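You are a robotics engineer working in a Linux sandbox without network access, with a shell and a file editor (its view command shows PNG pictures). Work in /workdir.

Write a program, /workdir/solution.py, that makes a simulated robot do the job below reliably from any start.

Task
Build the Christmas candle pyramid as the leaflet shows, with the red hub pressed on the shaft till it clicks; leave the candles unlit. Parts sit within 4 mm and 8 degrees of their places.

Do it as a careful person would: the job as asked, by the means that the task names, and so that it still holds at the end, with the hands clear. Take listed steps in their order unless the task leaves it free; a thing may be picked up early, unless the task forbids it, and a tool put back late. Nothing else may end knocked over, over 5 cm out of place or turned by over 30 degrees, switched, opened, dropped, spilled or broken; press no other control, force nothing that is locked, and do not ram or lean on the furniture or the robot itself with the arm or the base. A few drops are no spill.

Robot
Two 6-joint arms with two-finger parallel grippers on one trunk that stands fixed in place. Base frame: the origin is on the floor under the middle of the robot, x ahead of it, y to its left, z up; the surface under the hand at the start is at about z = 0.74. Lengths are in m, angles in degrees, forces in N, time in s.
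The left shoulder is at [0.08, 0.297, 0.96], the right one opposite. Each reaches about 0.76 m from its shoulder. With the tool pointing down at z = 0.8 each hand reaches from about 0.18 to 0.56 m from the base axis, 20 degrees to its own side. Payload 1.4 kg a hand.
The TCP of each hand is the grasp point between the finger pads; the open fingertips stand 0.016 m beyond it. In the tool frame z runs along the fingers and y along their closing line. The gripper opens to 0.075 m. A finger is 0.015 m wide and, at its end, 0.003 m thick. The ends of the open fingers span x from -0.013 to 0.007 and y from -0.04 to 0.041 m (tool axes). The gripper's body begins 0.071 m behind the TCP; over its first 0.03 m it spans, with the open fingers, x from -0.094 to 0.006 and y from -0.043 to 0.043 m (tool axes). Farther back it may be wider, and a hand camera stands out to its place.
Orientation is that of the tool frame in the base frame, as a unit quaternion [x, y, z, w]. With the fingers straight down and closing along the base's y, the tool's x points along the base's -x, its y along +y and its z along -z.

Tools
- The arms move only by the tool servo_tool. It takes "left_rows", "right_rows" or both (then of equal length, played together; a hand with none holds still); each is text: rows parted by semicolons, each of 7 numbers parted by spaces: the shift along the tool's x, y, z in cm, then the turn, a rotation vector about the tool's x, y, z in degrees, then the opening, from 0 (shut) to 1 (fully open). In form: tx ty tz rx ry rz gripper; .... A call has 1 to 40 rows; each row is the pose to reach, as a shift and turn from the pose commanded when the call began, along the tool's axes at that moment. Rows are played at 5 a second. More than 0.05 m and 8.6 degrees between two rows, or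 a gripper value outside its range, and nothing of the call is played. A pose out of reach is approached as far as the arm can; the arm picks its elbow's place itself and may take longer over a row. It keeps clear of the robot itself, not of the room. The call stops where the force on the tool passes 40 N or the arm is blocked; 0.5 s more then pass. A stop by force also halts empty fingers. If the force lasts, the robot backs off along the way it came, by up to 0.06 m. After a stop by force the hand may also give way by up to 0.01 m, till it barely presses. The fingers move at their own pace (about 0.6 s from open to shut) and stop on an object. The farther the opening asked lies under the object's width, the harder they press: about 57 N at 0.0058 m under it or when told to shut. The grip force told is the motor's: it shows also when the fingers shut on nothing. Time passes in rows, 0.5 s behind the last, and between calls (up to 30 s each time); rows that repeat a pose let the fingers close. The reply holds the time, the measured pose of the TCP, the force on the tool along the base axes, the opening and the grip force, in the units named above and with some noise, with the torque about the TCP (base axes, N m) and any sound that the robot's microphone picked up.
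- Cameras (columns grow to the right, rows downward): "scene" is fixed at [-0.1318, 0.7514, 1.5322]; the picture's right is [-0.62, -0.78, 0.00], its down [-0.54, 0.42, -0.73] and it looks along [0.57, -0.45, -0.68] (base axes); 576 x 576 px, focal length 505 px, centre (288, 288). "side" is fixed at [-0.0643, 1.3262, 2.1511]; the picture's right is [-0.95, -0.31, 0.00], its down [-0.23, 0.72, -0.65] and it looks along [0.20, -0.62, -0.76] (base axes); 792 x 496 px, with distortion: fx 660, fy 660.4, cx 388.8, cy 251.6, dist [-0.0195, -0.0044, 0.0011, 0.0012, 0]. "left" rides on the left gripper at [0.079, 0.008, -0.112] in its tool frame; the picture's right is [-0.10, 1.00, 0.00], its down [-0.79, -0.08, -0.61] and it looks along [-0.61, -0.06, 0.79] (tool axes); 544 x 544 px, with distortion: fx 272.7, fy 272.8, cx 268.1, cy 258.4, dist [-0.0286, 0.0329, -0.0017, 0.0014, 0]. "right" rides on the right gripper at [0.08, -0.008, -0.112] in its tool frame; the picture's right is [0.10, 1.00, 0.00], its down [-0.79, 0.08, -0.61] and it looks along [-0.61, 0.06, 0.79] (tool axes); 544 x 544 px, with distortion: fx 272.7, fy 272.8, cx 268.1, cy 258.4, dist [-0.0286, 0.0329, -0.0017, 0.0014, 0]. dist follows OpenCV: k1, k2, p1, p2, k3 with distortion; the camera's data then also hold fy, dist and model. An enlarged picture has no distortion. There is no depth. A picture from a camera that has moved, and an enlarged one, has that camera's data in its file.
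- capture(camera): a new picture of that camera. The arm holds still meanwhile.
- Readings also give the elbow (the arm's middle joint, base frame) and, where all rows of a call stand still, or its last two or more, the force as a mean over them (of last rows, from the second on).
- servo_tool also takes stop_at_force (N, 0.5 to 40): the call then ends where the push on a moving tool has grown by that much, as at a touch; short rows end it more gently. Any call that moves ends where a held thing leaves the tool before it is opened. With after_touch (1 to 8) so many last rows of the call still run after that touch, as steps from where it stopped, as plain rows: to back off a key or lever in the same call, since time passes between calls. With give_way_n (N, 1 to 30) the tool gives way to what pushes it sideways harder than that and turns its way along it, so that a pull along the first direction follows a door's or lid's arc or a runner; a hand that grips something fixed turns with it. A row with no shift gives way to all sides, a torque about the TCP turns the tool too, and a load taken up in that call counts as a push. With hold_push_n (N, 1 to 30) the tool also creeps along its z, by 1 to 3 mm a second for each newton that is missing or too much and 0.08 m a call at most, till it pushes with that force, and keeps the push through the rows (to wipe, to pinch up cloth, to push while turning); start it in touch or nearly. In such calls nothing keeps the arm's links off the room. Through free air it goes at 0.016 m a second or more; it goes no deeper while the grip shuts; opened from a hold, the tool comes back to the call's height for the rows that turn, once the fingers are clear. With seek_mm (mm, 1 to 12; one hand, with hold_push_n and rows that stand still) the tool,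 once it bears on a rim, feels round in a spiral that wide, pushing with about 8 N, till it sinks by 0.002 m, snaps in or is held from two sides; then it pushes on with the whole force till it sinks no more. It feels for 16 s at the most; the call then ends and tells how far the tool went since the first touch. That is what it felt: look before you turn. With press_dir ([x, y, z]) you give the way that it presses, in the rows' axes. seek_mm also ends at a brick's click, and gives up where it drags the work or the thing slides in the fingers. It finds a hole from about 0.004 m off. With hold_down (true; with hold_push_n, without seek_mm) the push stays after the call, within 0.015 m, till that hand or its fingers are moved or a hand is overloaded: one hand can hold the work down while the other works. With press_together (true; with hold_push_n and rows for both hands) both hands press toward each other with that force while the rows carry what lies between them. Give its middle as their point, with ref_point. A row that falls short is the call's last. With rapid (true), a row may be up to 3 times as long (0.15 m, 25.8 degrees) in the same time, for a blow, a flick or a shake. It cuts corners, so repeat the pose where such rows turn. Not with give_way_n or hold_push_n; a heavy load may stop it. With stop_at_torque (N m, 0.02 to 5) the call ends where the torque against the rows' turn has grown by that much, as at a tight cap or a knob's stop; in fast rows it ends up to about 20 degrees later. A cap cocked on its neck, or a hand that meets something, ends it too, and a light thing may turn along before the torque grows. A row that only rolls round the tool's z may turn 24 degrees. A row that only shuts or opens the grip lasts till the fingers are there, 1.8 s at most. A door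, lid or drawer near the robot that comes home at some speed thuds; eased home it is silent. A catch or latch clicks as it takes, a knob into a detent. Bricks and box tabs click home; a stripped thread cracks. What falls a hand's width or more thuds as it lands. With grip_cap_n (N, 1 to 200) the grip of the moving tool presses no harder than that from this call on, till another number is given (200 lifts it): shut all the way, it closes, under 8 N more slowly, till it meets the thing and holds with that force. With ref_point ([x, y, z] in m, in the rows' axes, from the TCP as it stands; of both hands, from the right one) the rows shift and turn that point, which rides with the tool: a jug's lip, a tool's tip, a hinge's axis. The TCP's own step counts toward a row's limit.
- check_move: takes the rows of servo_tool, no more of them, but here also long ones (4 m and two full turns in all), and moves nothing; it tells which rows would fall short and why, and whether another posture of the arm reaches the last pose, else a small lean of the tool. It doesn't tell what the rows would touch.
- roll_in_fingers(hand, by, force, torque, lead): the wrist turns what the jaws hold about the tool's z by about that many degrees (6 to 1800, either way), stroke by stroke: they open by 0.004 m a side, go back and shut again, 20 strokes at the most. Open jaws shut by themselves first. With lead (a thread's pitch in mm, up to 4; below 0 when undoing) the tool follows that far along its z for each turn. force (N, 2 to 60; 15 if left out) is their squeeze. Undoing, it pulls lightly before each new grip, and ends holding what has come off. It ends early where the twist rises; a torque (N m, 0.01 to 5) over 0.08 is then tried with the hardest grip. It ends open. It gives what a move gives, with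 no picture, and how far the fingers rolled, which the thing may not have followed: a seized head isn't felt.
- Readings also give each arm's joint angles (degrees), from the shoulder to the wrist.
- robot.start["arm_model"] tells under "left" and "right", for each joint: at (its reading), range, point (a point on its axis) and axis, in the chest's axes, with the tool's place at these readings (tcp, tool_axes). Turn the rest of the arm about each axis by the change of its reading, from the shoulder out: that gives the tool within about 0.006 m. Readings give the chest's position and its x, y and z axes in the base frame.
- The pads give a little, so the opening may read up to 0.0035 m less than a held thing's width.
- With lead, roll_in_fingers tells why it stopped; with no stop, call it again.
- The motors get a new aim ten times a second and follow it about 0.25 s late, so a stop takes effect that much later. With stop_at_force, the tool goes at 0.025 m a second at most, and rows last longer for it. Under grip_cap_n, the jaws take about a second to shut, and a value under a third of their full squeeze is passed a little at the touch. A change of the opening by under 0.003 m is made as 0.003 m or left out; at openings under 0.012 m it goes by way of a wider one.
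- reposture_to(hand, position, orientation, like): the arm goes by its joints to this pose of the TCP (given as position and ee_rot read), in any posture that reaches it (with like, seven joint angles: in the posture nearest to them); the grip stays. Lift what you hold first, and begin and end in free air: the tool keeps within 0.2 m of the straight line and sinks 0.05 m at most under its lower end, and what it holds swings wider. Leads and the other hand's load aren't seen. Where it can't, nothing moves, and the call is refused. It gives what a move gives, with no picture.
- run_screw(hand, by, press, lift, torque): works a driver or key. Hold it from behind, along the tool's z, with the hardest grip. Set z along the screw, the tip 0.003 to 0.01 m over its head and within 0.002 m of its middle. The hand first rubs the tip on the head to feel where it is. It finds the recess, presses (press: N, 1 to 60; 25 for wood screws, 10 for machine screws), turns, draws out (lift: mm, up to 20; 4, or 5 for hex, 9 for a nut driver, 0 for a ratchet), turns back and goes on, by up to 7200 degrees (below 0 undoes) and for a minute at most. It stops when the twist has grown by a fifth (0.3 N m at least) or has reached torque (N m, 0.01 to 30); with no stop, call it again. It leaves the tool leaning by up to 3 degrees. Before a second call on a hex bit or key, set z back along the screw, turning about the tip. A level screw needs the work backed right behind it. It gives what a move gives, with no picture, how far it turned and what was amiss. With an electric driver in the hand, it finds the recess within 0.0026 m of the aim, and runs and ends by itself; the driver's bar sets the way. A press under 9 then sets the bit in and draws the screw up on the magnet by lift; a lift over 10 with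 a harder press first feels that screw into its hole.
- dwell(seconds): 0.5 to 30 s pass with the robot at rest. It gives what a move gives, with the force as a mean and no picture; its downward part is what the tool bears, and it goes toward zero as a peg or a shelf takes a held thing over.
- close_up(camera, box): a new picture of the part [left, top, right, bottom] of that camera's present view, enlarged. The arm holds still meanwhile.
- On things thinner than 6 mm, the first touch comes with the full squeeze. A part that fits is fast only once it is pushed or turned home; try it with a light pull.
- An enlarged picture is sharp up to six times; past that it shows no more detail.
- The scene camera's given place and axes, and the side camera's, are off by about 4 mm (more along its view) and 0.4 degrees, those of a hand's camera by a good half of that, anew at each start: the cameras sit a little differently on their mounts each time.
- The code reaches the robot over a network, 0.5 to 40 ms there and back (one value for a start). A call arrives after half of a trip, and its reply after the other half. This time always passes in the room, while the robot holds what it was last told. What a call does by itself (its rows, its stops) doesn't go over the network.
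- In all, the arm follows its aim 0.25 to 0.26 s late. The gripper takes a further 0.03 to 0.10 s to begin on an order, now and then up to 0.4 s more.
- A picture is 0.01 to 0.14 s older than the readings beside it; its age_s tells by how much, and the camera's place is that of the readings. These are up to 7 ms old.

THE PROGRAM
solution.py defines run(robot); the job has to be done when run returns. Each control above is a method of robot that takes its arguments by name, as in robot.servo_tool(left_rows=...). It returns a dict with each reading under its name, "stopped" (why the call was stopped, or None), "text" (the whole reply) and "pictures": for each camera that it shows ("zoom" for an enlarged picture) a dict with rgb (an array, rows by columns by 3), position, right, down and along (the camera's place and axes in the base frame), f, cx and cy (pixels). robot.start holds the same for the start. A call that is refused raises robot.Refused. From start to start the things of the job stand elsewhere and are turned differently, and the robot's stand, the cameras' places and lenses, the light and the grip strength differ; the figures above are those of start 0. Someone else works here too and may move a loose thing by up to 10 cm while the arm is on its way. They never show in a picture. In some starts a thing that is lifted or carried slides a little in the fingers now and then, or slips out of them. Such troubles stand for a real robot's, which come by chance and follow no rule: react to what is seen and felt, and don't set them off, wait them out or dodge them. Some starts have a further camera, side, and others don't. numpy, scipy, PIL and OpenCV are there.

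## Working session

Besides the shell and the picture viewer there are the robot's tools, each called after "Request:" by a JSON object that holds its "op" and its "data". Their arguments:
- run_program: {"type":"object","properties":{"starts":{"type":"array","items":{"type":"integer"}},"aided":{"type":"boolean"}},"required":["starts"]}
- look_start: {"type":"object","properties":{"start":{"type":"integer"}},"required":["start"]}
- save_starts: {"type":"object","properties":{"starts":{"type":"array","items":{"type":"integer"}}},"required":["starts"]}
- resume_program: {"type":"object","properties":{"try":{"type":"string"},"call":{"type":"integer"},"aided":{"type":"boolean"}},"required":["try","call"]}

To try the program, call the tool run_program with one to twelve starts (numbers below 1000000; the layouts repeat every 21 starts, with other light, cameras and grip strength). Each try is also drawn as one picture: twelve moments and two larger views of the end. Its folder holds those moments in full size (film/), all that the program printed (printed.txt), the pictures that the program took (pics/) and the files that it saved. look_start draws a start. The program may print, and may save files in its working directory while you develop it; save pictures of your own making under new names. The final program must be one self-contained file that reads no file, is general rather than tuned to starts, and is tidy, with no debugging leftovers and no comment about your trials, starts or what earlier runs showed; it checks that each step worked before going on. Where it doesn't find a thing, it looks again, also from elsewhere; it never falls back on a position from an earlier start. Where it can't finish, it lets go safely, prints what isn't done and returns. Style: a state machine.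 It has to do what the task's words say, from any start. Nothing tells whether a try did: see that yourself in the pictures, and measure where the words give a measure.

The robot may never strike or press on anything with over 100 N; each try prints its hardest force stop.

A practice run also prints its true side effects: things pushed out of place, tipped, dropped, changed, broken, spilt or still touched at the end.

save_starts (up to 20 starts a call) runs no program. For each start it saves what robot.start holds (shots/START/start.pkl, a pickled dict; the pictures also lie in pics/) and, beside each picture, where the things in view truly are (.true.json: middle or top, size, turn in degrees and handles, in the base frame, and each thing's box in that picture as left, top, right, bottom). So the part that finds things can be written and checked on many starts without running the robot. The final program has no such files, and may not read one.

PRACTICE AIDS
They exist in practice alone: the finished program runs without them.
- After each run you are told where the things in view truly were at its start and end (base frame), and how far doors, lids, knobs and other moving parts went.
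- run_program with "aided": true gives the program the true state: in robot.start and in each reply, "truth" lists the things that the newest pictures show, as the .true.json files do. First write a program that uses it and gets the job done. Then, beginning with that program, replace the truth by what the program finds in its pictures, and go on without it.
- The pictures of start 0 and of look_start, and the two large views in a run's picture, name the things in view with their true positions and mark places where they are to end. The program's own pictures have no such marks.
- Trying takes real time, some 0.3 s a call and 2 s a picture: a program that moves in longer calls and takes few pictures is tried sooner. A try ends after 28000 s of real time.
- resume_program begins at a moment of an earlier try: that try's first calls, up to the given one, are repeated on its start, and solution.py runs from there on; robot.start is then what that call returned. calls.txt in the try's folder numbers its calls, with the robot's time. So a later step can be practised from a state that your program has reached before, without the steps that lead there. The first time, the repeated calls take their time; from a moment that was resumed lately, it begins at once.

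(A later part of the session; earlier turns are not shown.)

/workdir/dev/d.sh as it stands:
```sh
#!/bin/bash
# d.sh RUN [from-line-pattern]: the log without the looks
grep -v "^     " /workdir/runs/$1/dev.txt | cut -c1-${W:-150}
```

```bash
cd /workdir && cat src/f_arm.py
```

```text
# ---------------------------------------------------------------------------------------------
# An arm. Its readings are off by some millimetres and degrees, so a Kalman filter learns from
# the hand camera where it stands, and each joint's offset, sag and play.
# ---------------------------------------------------------------------------------------------

FULL_OPENING = 75 * MM
KIT_GUESS = vec(0.53, 0.11, 0.749)
STAND, OFFSET, SAG, PLAY, STRAY, DRIFT = (slice(a, b) for a, b in
                                          ((0, 6), (6, 12), (12, 18), (18, 24), (24, 30), (30, 33)))
ARM_DOUBT = np.concatenate([vec(20, 20, 6) * MM, vec(0.6, 0.8, 2.5) * DEG, vec(0.5, 1.5, 1.5, 2.5, 2.5, 2.5) * DEG,
                            vec(0, 0.15, 0.2, 0.8, 1.0, 0.5) * DEG, vec(0.07, 0.02, 0.02, 0.04, 0.06, 0.06) * DEG,
                            vec(0.06, 0.05, 0.08, 0.12, 0.15, 0.15) * DEG, vec(0.6, 0.6, 0.6) * MM])
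SLACK = vec(0.13, 0.1, 0.1, 0.1, 0.1, 0.1) * DEG
STIFFNESS = vec(120, 120, 120, 11, 11, 11)
FRICTION_LAG = vec(0.03, 0.03, 0.1, 0.25, 0.18, 0.18) * DEG
LINK_RADII = vec(42, 45, 48, 42, 40, 40, 40, 46, 41) * MM


class Blocked(Exception):
    """A move ended before its goal."""


class NoWay(Blocked):
    """A move was not begun, as it would not have been safe."""


def link_balls(root, q):
    """Centres of the balls of LINK_RADII that cover the arm from its shoulder to its wrist."""
    points, axes, _ = arm_frames(root, q)
    shoulder, elbow, knuckle, wrist = (points[..., k, :] for k in (1, 2, 3, 4))
    fore = rz(q[..., 0]) @ ry(q[..., 1] + q[..., 2])
    return np.stack([(shoulder + elbow) / 2, (shoulder + 3 * elbow) / 4, elbow]
                    + [elbow + fore @ (FOREARM * (share, 0, 0.95)) for share in (0.2, 0.4, 0.6, 0.8)]
                    + [knuckle, wrist + axes[..., 4, :] * 0.068], -2)


class Arm:
    def __init__(self, robot, side):
        self.robot, self.side = robot, side
        self.root = vec(0.06, 0.3 if side == 'left' else -0.3, 0.96)
        self.anchor = pose(self.root - KIT_GUESS)
        self.state, self.covariance = np.zeros(len(ARM_DOUBT)), np.diag(ARM_DOUBT ** 2)
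        self.state[PLAY][0] = SLACK[0]
        self.command = self.read_pose(robot.start)
        self.reading = arm_angles(self.root, self.command)[0]
        self.play = np.zeros(6)
        self.mount = inv(self.command) @ camera_pose(robot.start['pictures'][side])
        self.lens = robot.start['pictures'][side]
        self.hand = Frame(pose(), None, palm_shape())
        self.camera = Frame(self.mount, self.hand)
        self.stalk = Frame(pose(self.mount[:3, 3]), self.hand, camera_shape())
        self.fingers = [Frame(pose(), self.hand, finger_shape(sign)) for sign in (1, -1)]
        for frame in self.solids():
            frame.blur = 1.5 * MM
        self.grip, self.held, self.gain, self.strain, self.droop, self.clicks = 1.0, None, None, 0.0, np.zeros(3), 0
        self.take_in(robot.start)

    def solids(self):
        return [self.hand, self.stalk] + self.fingers

    def load(self):
        return self.held and (self.held.shape, self.held.local)

    def read_pose(self, reply):
        return pose(reply[self.side + '_position'], Rotation.from_quat(reply[self.side + '_ee_rot']).as_matrix())

    # ----- from readings to the world and back

    def footing(self, state=None):
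        state = self.state if state is None else state
        return shifted(nudged(self.anchor, state[STAND]), state[DRIFT])

    @property
    def stand(self):
        """The robot's base frame."""
        return self.footing() @ pose(-self.root)

    def errors(self, q, play, state):
        points, axes, T = arm_frames(np.zeros(3), q)
        weights = ((points[..., 2, :], 4, 1), (points[..., 3, :], 7, 2), (apply(T, (-0.035, 0, -0.11)), 9, 5))
        torque = sum((np.cross(at[..., None, :] - points, -EZ * weight) * axes).sum(-1) * (np.arange(6) <= last)
                     for at, weight, last in weights)
        return state[OFFSET] + state[STRAY] + state[SAG] * torque - state[PLAY] * play

    def true_pose(self, state):
        q = self.reading + self.errors(self.reading, self.play, state)
        return self.footing(state) @ arm_frames(np.zeros(3), q)[2]

    def angles(self, T):
        """The true joint angles for hand poses, and the room that is left to the joints' limits."""
        q, room = arm_angles(np.zeros(3), inv(self.footing()) @ T)
        told = q - self.state[OFFSET]
        return q, np.minimum(room, np.minimum(told - JOINT_LOW, JOINT_HIGH - told).min(-1))

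    def pose_at(self, q):
        return self.footing() @ arm_frames(np.zeros(3), q)[2]

    def balls_at(self, q):
        return apply(self.footing(), link_balls(np.zeros(3), q))

    @property
    def q(self):
        return self.angles(self.hand.T)[0]

    def moved_to(self, reading):
        step = reading - self.reading
        self.reading, self.play = reading, np.clip(self.play + step / SLACK, -1, 1)
        keep = np.ones(len(self.state))
        keep[STRAY] = np.exp(-np.abs(step) / (4 * DEG) - norm(step) / (40 * DEG))
        keep[DRIFT] = math.exp(-norm(step) / (25 * DEG))
        self.state = self.state * keep
        self.covariance = self.covariance * np.outer(keep, keep) + np.diag((1 - keep ** 2) * ARM_DOUBT ** 2)
        self.hand.local = self.true_pose(self.state)

    def take_in(self, reply):
        self.moved_to(arm_angles(self.root, self.read_pose(reply))[0])
        self.width = reply[self.side + '_gripper_width']
        self.force = self.stand[:3, :3] @ reply[self.side + '_contact_force']
        for finger, sign in zip(self.fingers, (1, -1)):
            finger.local = pose((0, sign * self.width / 2, 0))

    def doubt(self):
        """The covariance of the hand's pose. Under strain the arm bends by more than it reads."""
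        self.expected = self.true_pose(self.state)
        self.slopes = np.column_stack([gap(self.expected, self.true_pose(self.state + step)) / 1e-5
                                       for step in np.eye(len(self.state)) * 1e-5])
        self.before = self.slopes @ self.covariance @ self.slopes.T + spread(0.15, 0.03) + spread(3, 0.6) * self.strain ** 2
        return self.before

    def forget(self):
        """The tray is loose, and a knock may have shifted it."""
        self.covariance[STAND, STAND] += spread((4, 4, 0), (0, 0, 0.6))

    def learn(self, covariance):
        """Takes in a fit that began with doubt() and has left the hand with this covariance."""
        gain = self.covariance @ self.slopes.T @ np.linalg.inv(self.before)
        self.state = self.state + gain @ gap(self.expected, self.hand.local)
        self.covariance = self.covariance - gain @ (self.before - covariance) @ gain.T

    # ----- moving

    def send(self, readings, **options):
        """Plays poses, given as the joint readings that they should bring, in calls of 40 rows."""
        poses = arm_frames(self.root, np.array(readings))[2]
        for first in range(0, len(poses), 40):
            part = poses[first:first + 40]
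            steps = inv(self.command) @ part
            rows = np.column_stack([steps[:, :3, 3] * 100, rotvec(steps[:, :3, :3]) / DEG, np.full(len(steps), self.grip)])
            text = ';'.join(' '.join('%.4f' % value for value in row) for row in rows)
            reply = self.robot.servo_tool(**{self.side + '_rows': text}, **options)
            self.command = self.read_pose(reply) if reply['stopped'] else part[-1]
            self.take_in(reply)
            self.clicks += 'click' in reply['text']
            if {'sound', 'sounds'} & set(reply) or 'click' in reply['text'] or 'thud' in reply['text']: log('   SOUND', {k: v for k, v in reply.items() if k not in ('text', 'pictures') and not k.startswith(('left', 'right', 'chest'))})  # dev
            if reply['stopped']:
                raise Blocked(reply['stopped'])
        return reply

    def aim(self):
        return arm_angles(self.root, self.command)[0]

    def lead(self, q, force):
        """How far the joints have to be told beyond a posture for the hand to push with a force there."""
        points, axes, T = arm_frames(np.zeros(3), q)
        return (axes * np.cross(T[:3, 3] - points, self.footing()[:3, :3].T @ force)).sum(1) / STIFFNESS

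    def follow(self, waypoints, speeds, force=np.zeros(3), **options):
        """Goes through true joint angles, each at its speed in metres a row, leading the friction."""
        readings, last, play = [self.aim()], self.q, self.play
        for q, speed in zip(waypoints, np.broadcast_to(speeds, len(waypoints))):
            play = np.clip(play + (q - last) / SLACK, -1, 1)
            self.due = q - self.errors(q, play, self.state)
            goal = self.due + FRICTION_LAG * play + self.lead(q, force)
            start, last = readings[-1], q
            for count in range(1, 400):
                stretch = start + (goal - start) * np.linspace(0, 1, count + 1)[:, None]
                poses = arm_frames(self.root, stretch)[2]
                steps = inv(poses[:-1]) @ poses[1:]
                if max(norm(steps[:, :3, 3]).max() / speed, norm(rotvec(steps[:, :3, :3])).max() / (7.5 * DEG)) <= 1:
                    break
            readings += list(stretch[1:])
        return self.send(readings[1:], **options)

    def shortfall(self):
        """By its own readings, how far the hand has stopped from where it was last sent."""
        now, due = self.pose_at(np.array([self.reading, self.due]))
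        return due[:3, 3] - now[:3, 3]

    def line(self, T, start=None):
        """Joint angles along the straight way to a pose."""
        start = self.hand.T if start is None else start
        step = gap(start, T)
        count = 1 + int(max(norm(step[:3]) / (20 * MM), norm(step[3:]) / (7 * DEG)))
        q, room = self.angles(np.array([nudged(start, step * (k + 1) / count) for k in range(count)]))
        if room.min() < -0.03:
            raise NoWay('out of reach')
        return q

    def glide(self, T, speed=12 * MM, **options):
        return self.follow(self.line(T), speed, **options)

    def creep(self, poses, push=0.0):
        """Goes slowly through poses that lie close together, allowing for the droop, and pushes down."""
        q, room = self.angles(shifted(np.array(poses), self.droop))
        if room.min() < -0.03:
            raise NoWay('out of reach')
        return self.follow(q, 4 * MM, -EZ * push)

    def hover(self, T):
        """Creeps to a pose in free air and learns how far the soft joints let the hand droop there."""
        self.creep(self.pose_at(self.line(T)))
        self.droop = self.droop + 0.45 * (self.shortfall() - self.droop)

        self.grip = float(np.clip(opening / FULL_OPENING, 0, 1))
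        return self.send([self.aim()] * 2)

    # ----- pictures

    def snap(self, spot=None, radius=None):
        """A picture from the hand, or an enlarged one of what lies within radius of a spot."""
        if spot is None:
            picture = self.robot.capture(camera=self.side)['pictures'][self.side]
        else:
            whole = View(self.lens, self.camera)
            pixel, depth = whole.pixels(spot)
            half = int(np.clip(radius * whole.focal[0] / depth, whole.size[0] / 12 + 1, whole.size.min() / 2 - 1))
            left, top = (int(v) for v in np.clip(whole.distorted(pixel) - half, 0, whole.size - 2 * half))
            box = [left, top, left + 2 * half, top + 2 * half]
            picture = self.robot.close_up(camera=self.side, box=box)['pictures']['zoom']
        self.moved_to(arm_angles(self.root, camera_pose(picture) @ inv(self.mount))[0])
        return View(picture, self.camera, self.gain)
```

```bash
cd /workdir && for k in 2 12; do echo "#### $k"; W=150 dev/d.sh 031_start$k | grep -v "confirm\|^== choose\|^== plan\|^== verify\|   at \[\|grasp miss\|found\|eyes\|facing\|width\|^== take\|^== put" | head -90; done
```

```text
#### 2
== survey call 0 cpu 2
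   route turntable 13.0 [('right', 36, array([  1.,   0., 137.]))] turn 0 0.4s
   route turntable 13.0 [] turn 0 0.0s
   put right lean 36 [-0.07  0.11  6.  ] 13.0
   final [ 0.29  0.25  0.14 -0.02 -0.05 -0.  ] at [-0.29 -0.25  5.86]
   route snowman 10.6 [('left', 48, array([ 0., -1., 45.]))] turn 0 0.5s
   route snowman 7.7 [] turn 0 0.0s
   put left lean 47 [-22.68 -27.    21.73] 7.7
   final [-0.57 -0.3  -0.24 -0.28  0.26 -3.07] at [-34.39  -0.23  16.23]
   route tree 9.1 [('right', 60, array([-2., -3., 50.]))] turn 0 1.8s
   route tree 8.0 [] turn 0 0.0s
   put right lean 64 [34.66 -7.02 21.92] 7.9
   final [ 0.09 -0.84 -0.35 -0.16  0.17  0.  ] at [ 18.07 -29.69  16.33]
   route tree 12.5 [('left', 0, array([-0., -0., 37.]))] turn 0 1.1s
   route tree 13.0 [] turn 0 0.0s
   put left lean 2 [-11.29  33.27  22.34] 13.0
   final [ 0.51  0.01 -0.5  -0.27 -0.2   0.  ] at [17.16 30.69 16.49]
   route pillar 13.0 [('left', 42, array([-0., -0., 68.]))] turn 0 2.3s
   route pillar 13.0 [] turn 0 0.0s
   put left lean 43 [52.24 52.14  7.8 ] 13.0
   final [-0.46 -0.01  0.43 -0.02  0.08  0.  ] at [52.43 51.98  7.57]
   route pillar 13.0 [('right', 42, array([  0.,  -0., 118.]))] turn 0 1.3s
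   route pillar 13.0 [] turn 0 0.0s
   put right lean 42 [ 52.06 -52.31   7.78] 13.0
   final [-0.03  0.29  0.44 -0.05 -0.01  0.  ] at [ 52.   -52.26   7.56]
   route pillar 13.0 [('left', 42, array([  0.,  -0., 118.]))] turn 0 1.4s
   route pillar 13.0 [] turn 0 0.0s
   put left lean 42 [-51.69 -51.84   7.92] 12.9
   final [-0.14 -0.01  0.52  0.2   0.11 -0.  ] at [-51.83 -51.97   7.48]
   route pillar 13.0 [('right', 36, array([  0.,   0., 118.]))] turn 0 0.6s
   route pillar 13.0 [] turn 0 0.0s
   put right lean 37 [-51.64  52.21   7.92] 13.0
   final [ 0.07  0.13  0.35 -0.23 -0.01  0.  ] at [-52.04  51.84   7.65]
   route cross 12.4 [('right', 42, array([-1., -1., 23.]))] turn 0 0.4s
   route cross 12.9 [] turn 0 0.0s
   put right lean 43 [  0.34  -0.14 132.83] 12.9
   final [-0.84 -0.04 -0.21  0.03  0.12 -0.06] at [  0.84   0.04 133.21]
   route candle 10.3 [('left', 15, array([ 0.,  0., 56.]))] turn 75 7.3s
== steer call 427 cpu 95
   stroke base base left lean 23 at [-100.08    3.29   26.26] 75 [0. 0. 0.] share 1.00 9.9
   steered 73.82606906546647 [-6.3   1.77  0.  ] [-7.96  8.86  2.6 ]
   moved [-3.2  -0.07 -0.  ] [ 0.01  0.01 72.24]
   route candle 12.9 [('left', 15, array([-0.,  0., 56.]))] turn 0 3.6s
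!! trouble Lost('the candle is not where it was') 
== recover call 461 cpu 100
   regain 0.78 [-1.85 -0.08 -1.61 -2.72  0.99  0.37]
   route candle 12.8 [] turn 0 0.0s
   put left lean 17 [23.22 80.94  5.66] 12.8
   final [-2.79  0.84  0.06  0.25  2.37 -0.  ] at [85.05 -2.91  5.95]
== survey call 494 cpu 103
   rotor 0.78 -0.028012277660721136
== steer call 532 cpu 107
   stroke base base left lean 23 at [-100.08    3.29   26.26] -72 [0. 0. 0.] share 1.00 9.2
   steered -71.12176249972956 [ 0.27 -8.32  0.  ] [-0.48 -3.79 -0.42]
   moved [ 0.39 -7.37 -0.03] [  0.03   0.07 -70.48]
   route candle 12.9 [('left', 15, array([ 0.,  0., 56.]))] turn 0 2.9s
   route candle 12.7 [] turn 0 0.0s
   put left lean 21 [-4.98 77.77  6.06] 12.7
   final [-1.57  0.25 -0.13 -0.07  1.1   0.  ] at [ 1.57 84.7   6.13]
   route candle 12.5 [('right', 42, array([-0., -0., 56.]))] turn 0 1.7s
   route candle 12.4 [] turn 0 0.0s
   put right lean 43 [  0.33 -92.75   5.8 ] 12.4
   final [-0.07 -0.25 -0.71 -0.31 -0.08  0.  ] at [  0.08 -84.75   6.71]
   route candle 12.9 [('left', 42, array([-0., -0., 56.]))] turn 0 1.6s
   route candle 12.9 [] turn 0 0.0s
   put left lean 43 [-87.41 -10.62   6.04] 12.9
   final [-0.53  0.06 -0.42  0.2   0.22  0.  ] at [-84.47  -0.08   6.42]
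   route hub 12.2 [('left', 48, array([-1.,  1., 33.]))] turn 0 0.5s
!! trouble Lost('the hub is not where it was') 
== recover call 690 cpu 122
== survey call 691 cpu 122
   rotor 0.80 0.29277223587363793
   route hub 12.4 [('left', 30, array([-1.,  1., 34.]))] turn 0 0.4s
   route hub 12.9 [] turn 0 0.0s
   put left lean 31 [ -1.45  -7.64 168.45] 12.9
   final [-0.36  0.27 -3.63  0.16 -0.18 -0.04] at [  0.02  -0.45 166.63]
== press call 765 cpu 136
   press left lead [-0.07  5.96  3.5   6.73 -1.03 -0.03] miss [-0.72  0.11 -3.68]
   push 6.0 defl [-0.06  1.79 -0.37  2.81 -0.44  0.23] force [-0.13 -0.24 18.2 ] short [-2.16  0.37  2.02]
   push 12.0 defl [-0.08  2.15  0.77  4.09 -0.65  0.29] force [-2.34  0.39 25.36] short [-0.47 -0.69 10.08]
!! trouble Blocked('stopped in row 6 (left hand): the force on the tool passed its limit at 41 N (the readings are from after the stop); the commanded
== recover call 778 cpu 137
== survey call 781 cpu 137
   rotor 0.75 0.09321568826951024
== press call 818 cpu 143
!! trouble NoWay('out of reach') 
== recover call 829 cpu 143
== survey call 830 cpu 143
   rotor 0.76 1.2957874128660323
== press call 867 cpu 147
#### 12
== survey call 0 cpu 2
   route turntable 12.7 [('right', 48, array([ 2.,  1., 97.]))] turn 0 1.8s
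   route turntable 12.7 [] turn 0 0.0s
   put right lean 48 [ 0.25 -0.4   6.  ] 12.6
   final [ 0.18 -0.04  0.07  0.17 -0.14 -0.  ] at [-0.18  0.04  5.92]
   route snowman 11.9 [('left', 15, array([ 0.,  0., 45.]))] turn 0 0.8s
   route snowman 11.5 [] turn 0 0.0s
   put left lean 15 [-35.25  -0.16  22.04] 11.5
   final [ 0.01  0.25 -0.19 -0.    0.25 -1.91] at [-35.    -0.25  16.19]
   route tree 12.0 [('left', 30, array([ 2., -0., 36.]))] turn 0 1.9s
!! trouble Lost('the tree is not where it was') 
== recover call 153 cpu 64
== survey call 155 cpu 64
   rotor 0.74 -0.019480090848070404
!! trouble NoWay('not in sight: snowman') 
== recover call 192 cpu 130
== survey call 193 cpu 130
   rotor 0.89 0.20236340668667394
   route snowman 12.6 [('left', 48, array([ 1., -0., 45.]))] turn 0 0.7s
   route snowman 12.7 [] turn 0 0.0s
   put left lean 48 [-35.37  -0.1   21.65] 12.7
   final [-0.24 -0.2  -0.15  0.08  0.14 -0.54] at [-34.76   0.2   16.14]
   route tree 12.0 [('left', 30, array([ 2.,  1., 36.]))] turn 0 1.8s
!! trouble Lost('the tree is not where it was') 
== recover call 292 cpu 141
   regain 0.70 [-1.46 -0.14  0.49  5.24 -5.53 -0.11]
== lay_down call 298 cpu 142
== survey call 304 cpu 143
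   rotor 0.84 -0.19441576927381798
   route tree 11.9 [('left', 15, array([ 1.,  1., 51.]))] turn 0 1.5s
   route tree 12.8 [] turn 0 0.0s
   put left lean 16 [17.42 30.42 21.99] 12.8
   final [-0.18  0.44 -0.33 -0.05  0.06 -0.  ] at [17.66 29.86 16.33]
   route tree 8.3 [('right', 135, array([ 0.,  1., 19.])), ('left', 15, array([ 1.,  2., 51.]))] turn 0 2.3s
!! trouble Lost('the tree is not where it was') 
== recover call 387 cpu 165
== survey call 388 cpu 165
   rotor 0.77 -0.24210365012999252
   route tree 9.5 [('right', 60, array([ 2.,  2., 50.]))] turn 0 0.9s
   route tree 11.3 [] turn 0 0.0s
   put right lean 58 [ 18.36 -29.52  22.44] 11.3
   final [ 0.84  0.43 -0.31 -0.02 -0.04  0.  ] at [ 16.64 -30.71  16.31]
   route pillar 13.0 [('left', 18, array([  0.,  -0., 118.]))] turn 0 1.6s
   route pillar 13.0 [] turn 0 0.0s
   put left lean 18 [52.19 52.31  7.88] 13.0
   final [ 0.29 -0.09  0.26  0.03  0.09 -0.  ] at [51.68 52.06  7.74]
   route pillar 13.0 [('left', 24, array([  0.,  -0., 118.]))] turn 0 0.9s
   route pillar 13.0 [] turn 0 0.0s
   put left lean 24 [ 52.1  -52.08   7.94] 13.0
   final [ 0.2  -0.39  0.36 -0.17  0.07  0.  ] at [ 51.77 -51.58   7.64]
   route pillar 13.0 [('left', 42, array([ 0., -0., 68.]))] turn 0 1.1s
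   route pillar 13.0 [] turn 0 0.0s
   put left lean 43 [-51.86 -52.18   8.14] 13.0
   final [ 0.   -0.24  0.56  0.05  0.09 -0.  ] at [-51.98 -51.73   7.44]
   route pillar 13.0 [('left', 42, array([  0.,   0., 118.]))] turn 0 0.5s
   route pillar 13.0 [] turn 0 0.0s
   put left lean 42 [-51.68  52.17   8.03] 12.9
   final [ 0.13 -0.24  0.39  0.   -0.02 -0.  ] at [-52.1   52.22   7.61]
   route cross 12.3 [('left', 42, array([-1.,  1., 23.]))] turn 0 0.3s
   route cross 12.8 [] turn 0 0.0s
   put left lean 42 [  0.23   0.09 132.93] 12.8
   final [-0.47 -0.27 -0.24  0.04  0.12 -0.02] at [  0.47   0.27 133.24]
   route candle 10.3 [('left', 15, array([ 0.,  0., 56.]))] turn 75 6.1s
== steer call 693 cpu 218
   stroke base base left lean 23 at [-100.08    3.29   26.26] 75 [0. 0. 0.] share 1.00 9.8
   steered 73.47168949961056 [-9.41  7.12  0.  ] [-8.1   4.56  5.14]
   moved [-6.79  2.33 -0.01] [ 0.01  0.01 71.29]
   route candle 12.8 [('left', 15, array([-0., -0., 56.]))] turn 0 2.6s
   route candle 12.8 [] turn 0 0.0s
   put left lean 16 [20.52 83.06  5.69] 12.8
   final [-0.71  0.14 -0.95 -0.26  0.18  0.  ] at [85.09 -0.71  6.95]
== steer call 755 cpu 224
   stroke base base left lean 23 at [ -3.29 100.08  26.26] -71 [0. 0. 0.] share 1.00 9.0
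!! trouble Lost('the base is not where it was') 
== recover call 760 cpu 225
== survey call 762 cpu 225
   rotor 0.21 -14.373661028186547
!! trouble NoWay('not in sight: candle, candle, pillar, pillar, pillar, pillar, cross, snowman') 
== recover call 802 cpu 295
== survey call 805 cpu 295
!! trouble NoWay('not in sight: pillar, pillar, tree, cross, snowman') 
== recover call 841 cpu 384
== survey call 844 cpu 384
!! trouble NoWay('not in sight: candle, pillar, pillar, pillar, pillar, tree, tree, cross, turntable, snowman') 
== recover call 883 cpu 470
== survey call 884 cpu 470
!! trouble NoWay('not in sight: pillar, pillar, pillar, pillar, tree, tree, cross, turntable, snowman') 
== recover call 922 cpu 542
== survey call 923 cpu 542
!! trouble NoWay('not in sight: pillar, pillar, pillar, pillar, tree, tree, cross, turntable, snowman') 
```

```bash
cd /workdir && for k in 2 ; do echo "#### $k"; W=200 dev/d.sh 031_start$k | sed -n '/== press call 867/,$p' | grep -v "^== choose\|^== plan\|^== verify\|   at \[\|eyes\|facing\|^== take\|^== put" | head -50; done; for k in 7 19; do echo "#### $k"; W=130 dev/d.sh 031_start$k | grep  "trouble\|SOUND\|stroke\|moved\|final\|regain\|lay_down" | head -60; done
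```

```text
#### 2
== press call 867 cpu 147
   grasp miss [-8.64 -0.33  1.63]
   grasp miss [-8.19 -0.25  1.29]
!! trouble NoWay('out of reach') 
== recover call 878 cpu 148
== survey call 879 cpu 148
   confirm base 0.86/1138 [ 0.15 -0.29 -0.67  0.03 -0.04 -0.13]
   confirm paddle 0.94/374 [ 0.07 -0.97  0.02 -1.2   0.2   0.49]
   confirm paddle 0.92/347 [ 0.04  0.01 -0.28  0.21 -0.18  0.03]
   confirm paddle 0.88/335 [ 0.25 -0.46  0.29 -0.7  -0.42  0.18]
   confirm paddle 0.87/236 [ 0.52 -0.54  0.74  0.05  0.69  0.37]
   confirm paddle 0.88/244 [ 0.42 -0.34 -0.43 -1.32 -0.08  0.07]
   confirm paddle 0.87/313 [ 0.1   0.    0.82  0.56  0.59 -0.04]
   confirm candle 0.81/139 [-0.29 -0.12  0.36 -0.01 -0.01 -0.04]
   confirm candle 0.86/111 [-1.    0.04 -0.21  0.    0.01  0.02]
   confirm candle 0.83/78 [-0.52 -0.13  0.1  -0.01  0.    0.06]
   confirm candle 0.85/158 [-0.3   0.03 -0.43 -0.01  0.02 -0.14]
   confirm pillar 0.65/305 [-1.35 -0.2  -0.11  0.03 -0.06  0.18]
   confirm pillar 0.58/156 [1.6  0.25 1.15 0.04 0.05 0.07]
   confirm pillar 0.53/289 [ 0.53 -0.22  0.09 -0.02  0.07  0.25]
   confirm pillar 0.17/109 [-2.59  2.88 -0.2  -0.02 -0.    0.01]
   confirm cross 0.66/732 [-0.13 -2.85  0.31 -0.01 -0.02 -2.86]
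   rotor 0.56 -1.8353559321006938
   confirm turntable 0.67/588 [ 0.32 -0.04 -0.4  -0.   -0.02  0.33]
   confirm tree 0.57/254 [-0.15  0.25  0.38 -0.   -0.01 -0.18]
   confirm tree 0.61/123 [-0.42  0.06  0.34 -0.   -0.    0.03]
   confirm hub 0.44/194 [-1.06 -0.64  0.2  -0.   -0.01 -0.46]
   confirm snowman 0.50/260 [-1.19 -0.19  0.66 -0.    0.01  0.35]
   confirm snowman 0.48/267 [-0.29 -0.22  0.21  0.05 -0.07  6.25]
   confirm pillar 0.14/119 [-2.43  2.7  -0.32 -0.02  0.    0.  ]
   confirm pillar 0.52/305 [ 0.98 -0.1  -0.35 -0.03  0.08  0.01]
   confirm hub 0.45/190 [-0.3   0.26  2.6   0.03 -0.07  2.15]
   confirm snowman 0.48/267 [-0.29 -0.22  0.21  0.05 -0.07  6.25]
   confirm pillar 0.14/119 [-2.43  2.7  -0.32 -0.02  0.    0.  ]
   confirm pillar 0.52/305 [ 0.98 -0.1  -0.35 -0.03  0.08  0.01]
   confirm hub 0.45/190 [-0.3   0.26  2.6   0.03 -0.07  2.15]
   found pillar 0.51 [-54.36  42.5    7.85] tilt 0 yaw 77
   confirm snowman 0.48/267 [-0.29 -0.22  0.21  0.05 -0.07  6.25]
   confirm pillar 0.17/114 [-1.39  2.08  1.32 -0.02  0.01  0.01]
   confirm pillar 0.47/93 [ 1.17 -0.31  0.06 -0.    0.03 -0.  ]
   confirm hub 0.45/190 [-0.3   0.26  2.6   0.03 -0.07  2.15]
   confirm snowman 0.48/267 [-0.29 -0.22  0.21  0.05 -0.07  6.25]
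   confirm pillar 0.17/114 [-1.39  2.08  1.32 -0.02  0.01  0.01]
   confirm pillar 0.47/93 [ 1.17 -0.31  0.06 -0.    0.03 -0.  ]
   confirm hub 0.45/190 [-0.3   0.26  2.6   0.03 -0.07  2.15]
!! trouble NoWay('not in sight: pillar, hub, snowman') 
== recover call 916 cpu 233
== survey call 917 cpu 233
   confirm base 0.90/1232 [-0.31  0.02 -0.36 -0.01  0.03  0.2 ]
   confirm pillar 0.72/229 [ 0.16 -0.25 -0.17  0.05  0.13 -0.7 ]
#### 7
   stroke base base left lean 21 at [-3.29 98.6  28.52] 0 [-42.02   0.     0.  ] share 1.00 13.0
   moved [-27.43   0.82   0.04] [0.04 0.07 1.98]
   final [0.42 0.18 0.06 0.03 0.05 0.  ] at [-0.43 -0.15  5.94]
   final [-0.44 -1.54 -0.09 -0.34  0.23  1.37] at [-34.45   1.51  16.08]
!! trouble Lost('the tree is not where it was') 
   final [-0.41  0.17 -0.45  0.94  0.18  0.01] at [ 17.92 -30.46  16.45]
   final [ 0.75 -0.48 -0.48 -0.18  0.08  0.  ] at [16.75 30.79 16.48]
   final [-0.07  0.15  0.37 -0.08  0.06 -0.  ] at [52.03 51.82  7.63]
   final [ 0.12  0.23  0.93  0.01 -0.02  0.  ] at [ 51.84 -52.19   7.07]
   final [-0.32 -0.08  0.51  0.01 -0.03  0.  ] at [-51.65 -51.91   7.49]
   final [ 0.22  0.39  0.63 -0.1   0.09 -0.  ] at [-52.21  51.59   7.37]
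   final [-0.1   0.03 -0.02  0.03  0.06  0.03] at [  0.1   -0.04 133.02]
   stroke base base left lean 23 at [-100.08    3.29   26.26] 75 [0. 0. 0.] share 1.00 9.8
!! trouble Lost('the base is not where it was') 
   stroke base base left lean 23 at [-100.08    3.29   26.26] 75 [0. 0. 0.] share 1.00 9.8
!! trouble Blocked('stopped in row 1 (left hand): the force on the tool passed its limit at 53 N (the readings are from after the 
   stroke base base left lean 23 at [ -3.29 100.08  26.26] 75 [0. 0. 0.] share 1.00 9.3
   moved [ 5.2 12.8  0. ] [-0.05  0.05 72.97]
   final [ 0.07 -0.27 -1.06  0.12  0.46 -0.  ] at [85.25  0.11  7.06]
   stroke base base left lean 24 at [ -3.29 100.49  25.46] -75 [0. 0. 0.] share 1.00 10.8
   moved [ 2.66 -3.43  0.03] [ -0.02   0.02 -68.11]
   stroke base base left lean 23 at [ -3.29 100.08  26.26] 0 [-48.33   0.     0.  ] share 1.00 9.3
   moved [-28.47   2.25  -0.  ] [0.   0.02 1.56]
   stroke base base left lean 24 at [ -3.29 100.49  25.46] 0 [-19.86   0.     0.  ] share 1.00 11.1
   moved [-0.34 -0.98  0.  ] [-0.    0.01  0.73]
   final [-0.05 -0.14 -0.45 -0.07  0.25  0.  ] at [ 0.08 85.12  6.45]
   stroke base base left lean 24 at [-100.49    3.29   25.46] 0 [-19.33   0.     0.  ] share 1.00 11.1
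!! trouble Blocked('stopped in row 2 (left hand): the force on the tool passed its limit at 46 N (the readings are from after the 
   stroke base base left lean 23 at [-100.08    3.29   26.26] 0 [-19.78   0.     0.  ] share 1.00 9.9
!! trouble Blocked('stopped in row 2 (left hand): the force on the tool passed its limit at 47 N (the readings are from after the 
!! trouble Blocked('it does not go in') 
   regain 0.89 [ 0.11  0.16  0.13  0.12 -0.02 -0.2 ]
!! trouble Blocked('it does not go in') 
   regain 0.89 [-0.03 -0.14  0.28 -0.01  0.01  0.3 ]
== lay_down call 1201 cpu 164
!! trouble NoWay('not in sight: candle') 
!! trouble NoWay('not in sight: candle') 
!! trouble NoWay('not in sight: candle') 
!! trouble NoWay('not in sight: candle') 
!! trouble NoWay('not in sight: candle') 
!! trouble NoWay('not in sight: candle') 
#### 19
   stroke base base left lean 21 at [-98.6    3.29  28.52] 0 [-30.77  -9.09   0.  ] share 1.00 12.7
!! trouble Lost('the base is not where it was') 
   stroke base base left lean 21 at [-98.6    3.29  28.52] 0 [-31.15  -8.6    0.  ] share 1.00 12.7
   moved [-26.73  -6.23  -0.04] [0.06 0.08 0.62]
   final [ 0.02 -0.16  0.05  0.15 -0.06 -0.  ] at [-0.02  0.16  5.95]
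   final [-0.22 -0.66 -0.13 -0.17  0.25 -0.84] at [-34.59   0.56  16.13]
   final [-0.83  0.16 -0.32 -0.17  0.38 -0.01] at [18.24 29.9  16.31]
!! trouble Blocked('it does not go in') 
   regain 0.72 [-0.17 -0.11 -0.17 -0.39  0.2  -4.34]
   final [-1.27 -1.7  -0.4   0.02 -0.03 -0.  ] at [ 19.17 -29.    16.4 ]
   final [ 0.21 -0.3   0.64  0.19  0.11 -0.  ] at [51.75 52.26  7.36]
   final [-0.3   0.02  0.44  0.07  0.06 -0.  ] at [ 52.28 -51.99   7.56]
   final [-0.22  0.21  0.38 -0.05  0.11  0.  ] at [-51.75 -52.18   7.62]
   final [-0.42 -0.12  0.36  0.   -0.04 -0.  ] at [-51.55  52.1    7.64]
!! trouble NoWay('out of reach') 
   regain 0.91 [ 0.32  0.09 -0.04  0.02 -0.07 -0.12]
!! trouble NoWay('out of reach') 
   regain 0.92 [ 0.3   0.08 -0.07 -0.02 -0.04 -0.15]
!! trouble NoWay('out of reach') 
   regain 0.91 [ 0.35  0.09 -0.07  0.   -0.03 -0.09]
== lay_down call 704 cpu 111
!! trouble NoWay('out of reach') 
   regain 0.88 [-0.57 -1.12  0.47 -0.04  0.   -0.16]
!! trouble NoWay('out of reach') 
   regain 0.89 [-0.46 -0.95  0.48  0.02 -0.09 -0.16]
!! trouble NoWay('out of reach') 
   regain 0.87 [-0.78 -1.09  0.51 -0.04  0.04  0.02]
== lay_down call 811 cpu 124
   final [-0.63 -0.32 -0.1   0.09  0.07 -0.26] at [  0.62   0.34 133.1 ]
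   stroke base base right lean 24 at [  -3.29 -100.49   25.46] -75 [0. 0. 0.] share 0.88 7.8
   moved [-0.88 -3.86 -0.06] [  0.08  -0.02 -64.09]
   stroke base base left lean 23 at [  -3.29 -100.08   26.26] -11 [0. 0. 0.] share 1.00 10.0
   moved [  1.22 -10.41  -0.01] [ 0.03  0.03 -9.54]
   final [ 0.54 -0.06 -0.48  0.39  0.04 -0.  ] at [84.8  -0.5   6.48]
   stroke base base left lean 23 at [-100.08   -3.29   26.26] 73 [0. 0. 0.] share 0.88 9.3
   moved [-3.09  5.4  -0.03] [-0.03  0.04 61.56]
   stroke base base left lean 23 at [-100.08    3.29   26.26] 11 [0. 0. 0.] share 1.00 9.7
   moved [-2.05 -0.08 -0.01] [ 0.01 -0.01  8.59]
   final [ 0.08 -0.31 -1.3  -0.54  0.75  0.  ] at [-0.11 85.3   7.3 ]
   final [ 0.31 -0.12 -0.33 -0.25 -0.73  0.  ] at [ -0.32 -84.9    6.33]
   final [-0.77  0.5  -0.45  0.25  0.37 -0.  ] at [-84.19  -0.43   6.46]
   final [ 0.38  0.95 -3.56 -0.12  0.22  0.09] at [ -0.65  -0.81 166.56]
!! trouble Blocked('stopped in row 7 (left hand): the force on the tool passed its limit at 42 N (the readings are from after the 
!! trouble NoWay('out of reach') 
!! trouble Blocked('stopped in row 5 (left hand): the held thing left the tool; the commanded pose is now the measured one') 
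!! trouble Blocked('stopped in row 9 (left hand): the force on the tool passed its limit at 44 N (the readings are from after the 
!! trouble NoWay('out of reach') 
!! trouble NoWay('the hub cannot be pressed home') 
!! trouble NoWay('not in sight: snowman') 
!! trouble NoWay('the hub cannot be pressed home') 
!! trouble NoWay('not in sight: cross, snowman') 
!! trouble NoWay('not in sight: cross') 
```

```bash
cd /workdir && sed -n '/== put call 7[0-9][0-9]/,/== survey call 762/p' runs/031_start12/dev.txt | cut -c1-170 | tail -42; ls runs/031_start12 | head -30; sed -n '752,765p' runs/031_start12/calls.txt | cut -c1-250; cat dev/lk.py; cat dev/rec.py | head -80
```

```text
   at [  0.03  -0.8  -13.77] [ 0.11 -0.03 -0.  ] short [ 1.69 -2.81  0.98] [-7.89  0.57 -0.16]
     look 200 tray 0.94/153 | l   0.7  -0.1  -0.0   0.1   0.0   0.1 m4 | r   0.0   0.1   0.1   0.0  -0.1  -0.0 m1
       candle    0.60/161  -0.1   0.0   0.0  -0.1   0.0  -0.0 | sd   0.3   0.4   0.3   0.7   0.3   2.1
       base      0.86/340   0.2   0.1   0.0   0.0  -0.0   0.0 | sd   0.2   0.2   0.0   0.0   0.0   0.1
     look 201 WIDE tray 0.94/153 | l   0.7  -0.1  -0.0   0.1   0.0   0.1 m5 | r   0.0   0.1   0.1   0.0  -0.1  -0.0 m1
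       candle    0.64/159  -0.0   0.1   0.0  -0.6   0.2  -0.4 | sd   0.3   0.5   0.3   1.6   0.4   5.5
       base      0.86/340   0.3   0.1   0.0   0.0   0.0   0.0 | sd   0.2   0.3   0.0   0.0   0.0   0.2
   at [ 3.05 -0.45 -3.01] [ 0.11 -0.31  0.  ] short [ 2.51 -1.21  0.97] [-4.4  -0.26 -0.34]
     look 202 tray 0.94/155 | l   0.3  -0.2  -0.3   0.1   0.0   0.0 m2 | r  -0.0   0.0  -0.0   0.0  -0.0  -0.0 m0
       candle    0.62/162  -0.0   0.0   0.0  -0.1   0.0  -0.0 | sd   0.3   0.3   0.3   0.7   0.3   2.2
       base      0.84/329   0.1   0.0   0.0   0.0   0.0   0.0 | sd   0.2   0.2   0.0   0.0   0.0   0.1
   at [ 3.94 -0.34 -2.14] [ 0.13 -0.52  0.  ] short [ 3.8  -1.71  2.23] [ 3.    0.27 -0.07]
     look 203 tray 0.94/156 | l   0.2   0.1  -0.4   0.1   0.0   0.1 m2 | r  -0.0  -0.0  -0.1  -0.0  -0.0   0.0 m0
       candle    0.62/162   0.0  -0.0  -0.0  -0.1   0.0  -0.0 | sd   0.3   0.3   0.3   0.7   0.3   2.2
       base      0.86/335   0.0  -0.0   0.0   0.0  -0.0  -0.0 | sd   0.2   0.2   0.0   0.0   0.0   0.1
     look 204 WIDE tray 0.94/156 | l   0.2   0.1  -0.4   0.1   0.0   0.0 m2 | r  -0.0  -0.0  -0.1  -0.0  -0.0   0.0 m0
       candle    0.64/159  -0.0   0.0   0.0  -0.4   0.1  -0.3 | sd   0.3   0.5   0.3   1.6   0.4   5.5
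       base      0.86/335  -0.0  -0.0   0.0   0.0  -0.0  -0.0 | sd   0.2   0.2   0.0   0.0   0.0   0.2
   at [ 3.62 -0.57 -2.49] [-0.   -0.49  0.  ] short [ 4.18 -1.68  2.64] [ 6.71  0.94 -0.34]
     look 205 tray 0.91/117 | l   0.4  -1.5  -0.3   0.1   0.1  -0.1 m3 | r  -0.0  -0.0  -0.1  -0.0  -0.0   0.0 m0
       candle    0.71/106   0.1  -0.1   0.1   0.0   0.1   0.0 | sd   0.3   0.5   0.6   0.8   0.4   2.2
       base      0.82/298   0.2   0.0   0.0   0.0  -0.0   0.0 | sd   0.3   0.2   0.0   0.0   0.0   0.2
   at [0.36 0.34 5.59] [-0.08  0.06  0.  ] short [ 2.44 -1.9   3.57] [ 6.81  0.34 -0.94]
     look 206 tray 0.93/114 | l   0.9  -1.0   0.9  -0.0  -0.1   0.1 m3 | r  -0.0  -0.1  -0.1  -0.0  -0.0   0.0 m0
       candle    0.74/91   -0.0  -0.1  -0.2  -0.0   0.0   0.0 | sd   0.4   0.7   0.7   0.9   0.5   2.3
       base      0.84/315   0.0  -0.2   0.0   0.0  -0.0  -0.0 | sd   0.3   0.2   0.0   0.0   0.0   0.2
   at [-0.37 -0.2  11.96] [ 0.06 -0.08  0.  ] short [ 2.34 -1.54  2.59] [1.68 0.68 3.12]
     look 207 tray 0.91/466 | l   1.1  -1.0  -0.5   0.1  -0.0   0.1 m7 | r  -0.1   0.2  -0.3  -0.1  -0.0  -0.1 m3
       candle    0.77/226   0.3   0.6  -0.5  -0.3  -0.5  -0.0 | sd   0.3   0.6   0.4   0.6   0.3   3.4
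       base      0.89/557  -0.4   0.2  -0.0   0.0  -0.0  -0.0 | sd   0.2   0.2   0.0   0.0   0.0   0.1
   final [-0.71  0.14 -0.95 -0.26  0.18  0.  ] at [85.09 -0.71  6.95]
== verify call 755 cpu 224
== choose call 755 cpu 224
== steer call 755 cpu 224
   stroke base base left lean 23 at [ -3.29 100.08  26.26] -71 [0. 0. 0.] share 1.00 9.0
     look 208 tray 0.54/428 | l   1.7   0.2   0.4   0.1  -0.3   0.3 m7
       base      0.09/463   4.4   1.0  -0.0   0.0   0.0  -2.9 | sd   0.3   0.5   0.0   0.0   0.0   0.4
     look 209 WIDE tray 0.53/429 | l   1.8   0.2   0.5   0.1  -0.3   0.3 m7
       base      0.12/404   8.7  -4.4  -0.0   0.0   0.0  -9.8 | sd   0.3   0.5   0.0   0.0   0.0   0.3
!! trouble Lost('the base is not where it was') 
== recover call 760 cpu 225
== survey call 762 cpu 225
calls.txt
ck0043.pkl
ck0087.pkl
ck0145.pkl
ck0231.pkl
ck0277.pkl
ck0341.pkl
ck0383.pkl
ck0426.pkl
ck0481.pkl
ck0518.pkl
ck0555.pkl
ck0592.pkl
ck0633.pkl
ck0693.pkl
ck0710.pkl
ck0755.pkl
dev.txt
end.pkl
film
film.png
log.pkl
look001.jpg
look002.jpg
look003.jpg
look004.jpg
look005.jpg
look006.jpg
look007.jpg
look008.jpg
752 885.3 s capture
753 885.3 s capture
754 885.4 s close_up
755 885.4 s close_up
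756 888.1 s servo_tool
757 889.5 s servo_tool
758 891.0 s servo_tool
759 891.0 s capture
760 891.0 s close_up
761 892.9 s dwell
762 895.2 s servo_tool
763 896.5 s servo_tool
764 905.2 s servo_tool
765 907.7 s servo_tool
import sys,cv2,glob,numpy as np
run=glob.glob(f'/workdir/runs/{sys.argv[1]}*')[0] if sys.argv[1][0].isdigit() else sys.argv[1]; size=int(sys.argv[2]); cols=int(sys.argv[3]); ims=[]
for a in sys.argv[4:]:
    if a[0]=='p':
        ims.append(cv2.imread(glob.glob(f'{run}/pics/{int(a[1:]):03d}_*.png')[0])); continue
    k,*w=a.split('.'); im=cv2.imread(f'{run}/look{int(k):03d}.jpg'); n=im.shape[1]//im.shape[0]
    for i in (map(int,w) if w else range(n)):
        t=im[:,i*im.shape[0]:(i+1)*im.shape[0]].copy(); cv2.putText(t,f'{k}.{i}',(4,20),0,.7,(0,255,255),2); ims.append(t)
ims=[cv2.resize(i,(size,size),interpolation=cv2.INTER_AREA) for i in ims]; ims+=[ims[0]*0]*(-len(ims)%cols)
cv2.imwrite('/workdir/tmp/a.png',np.vstack([np.hstack(ims[k:k+cols]) for k in range(0,len(ims),cols)]))
import pickle as _pk
class Rec:
    """dev: wraps the robot, logs every call"""
    def __init__(s,robot):
        s._r=robot; s.start=robot.start; s.Refused=robot.Refused; s.n=0; s.k=0
        s._f=open('log.pkl','wb'); s._put('start',{},robot.start,0)
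    def _put(s,name,kw,r,dt):
        o={k:v for k,v in r.items() if k!='pictures'}
        o['pictures']={c:{k:v for k,v in p.items() if k!='rgb'} for c,p in r['pictures'].items()}
        if r['pictures'] and name!='start': s.k+=1
        _pk.dump(dict(name=name,kw=kw,r=o,pic=s.k,n=s.n,dt=dt),s._f); s._f.flush()
    def note(s,tag,**kw):
        _pk.dump(dict(name='note',tag=tag,kw=kw,n=s.n,pic=s.k),s._f); s._f.flush()
    def __getattr__(s,name):
        def f(**kw):
            t=time.time(); r=getattr(s._r,name)(**kw); s.n+=1
            s._put(name,kw,r,time.time()-t); return r
        return f
```

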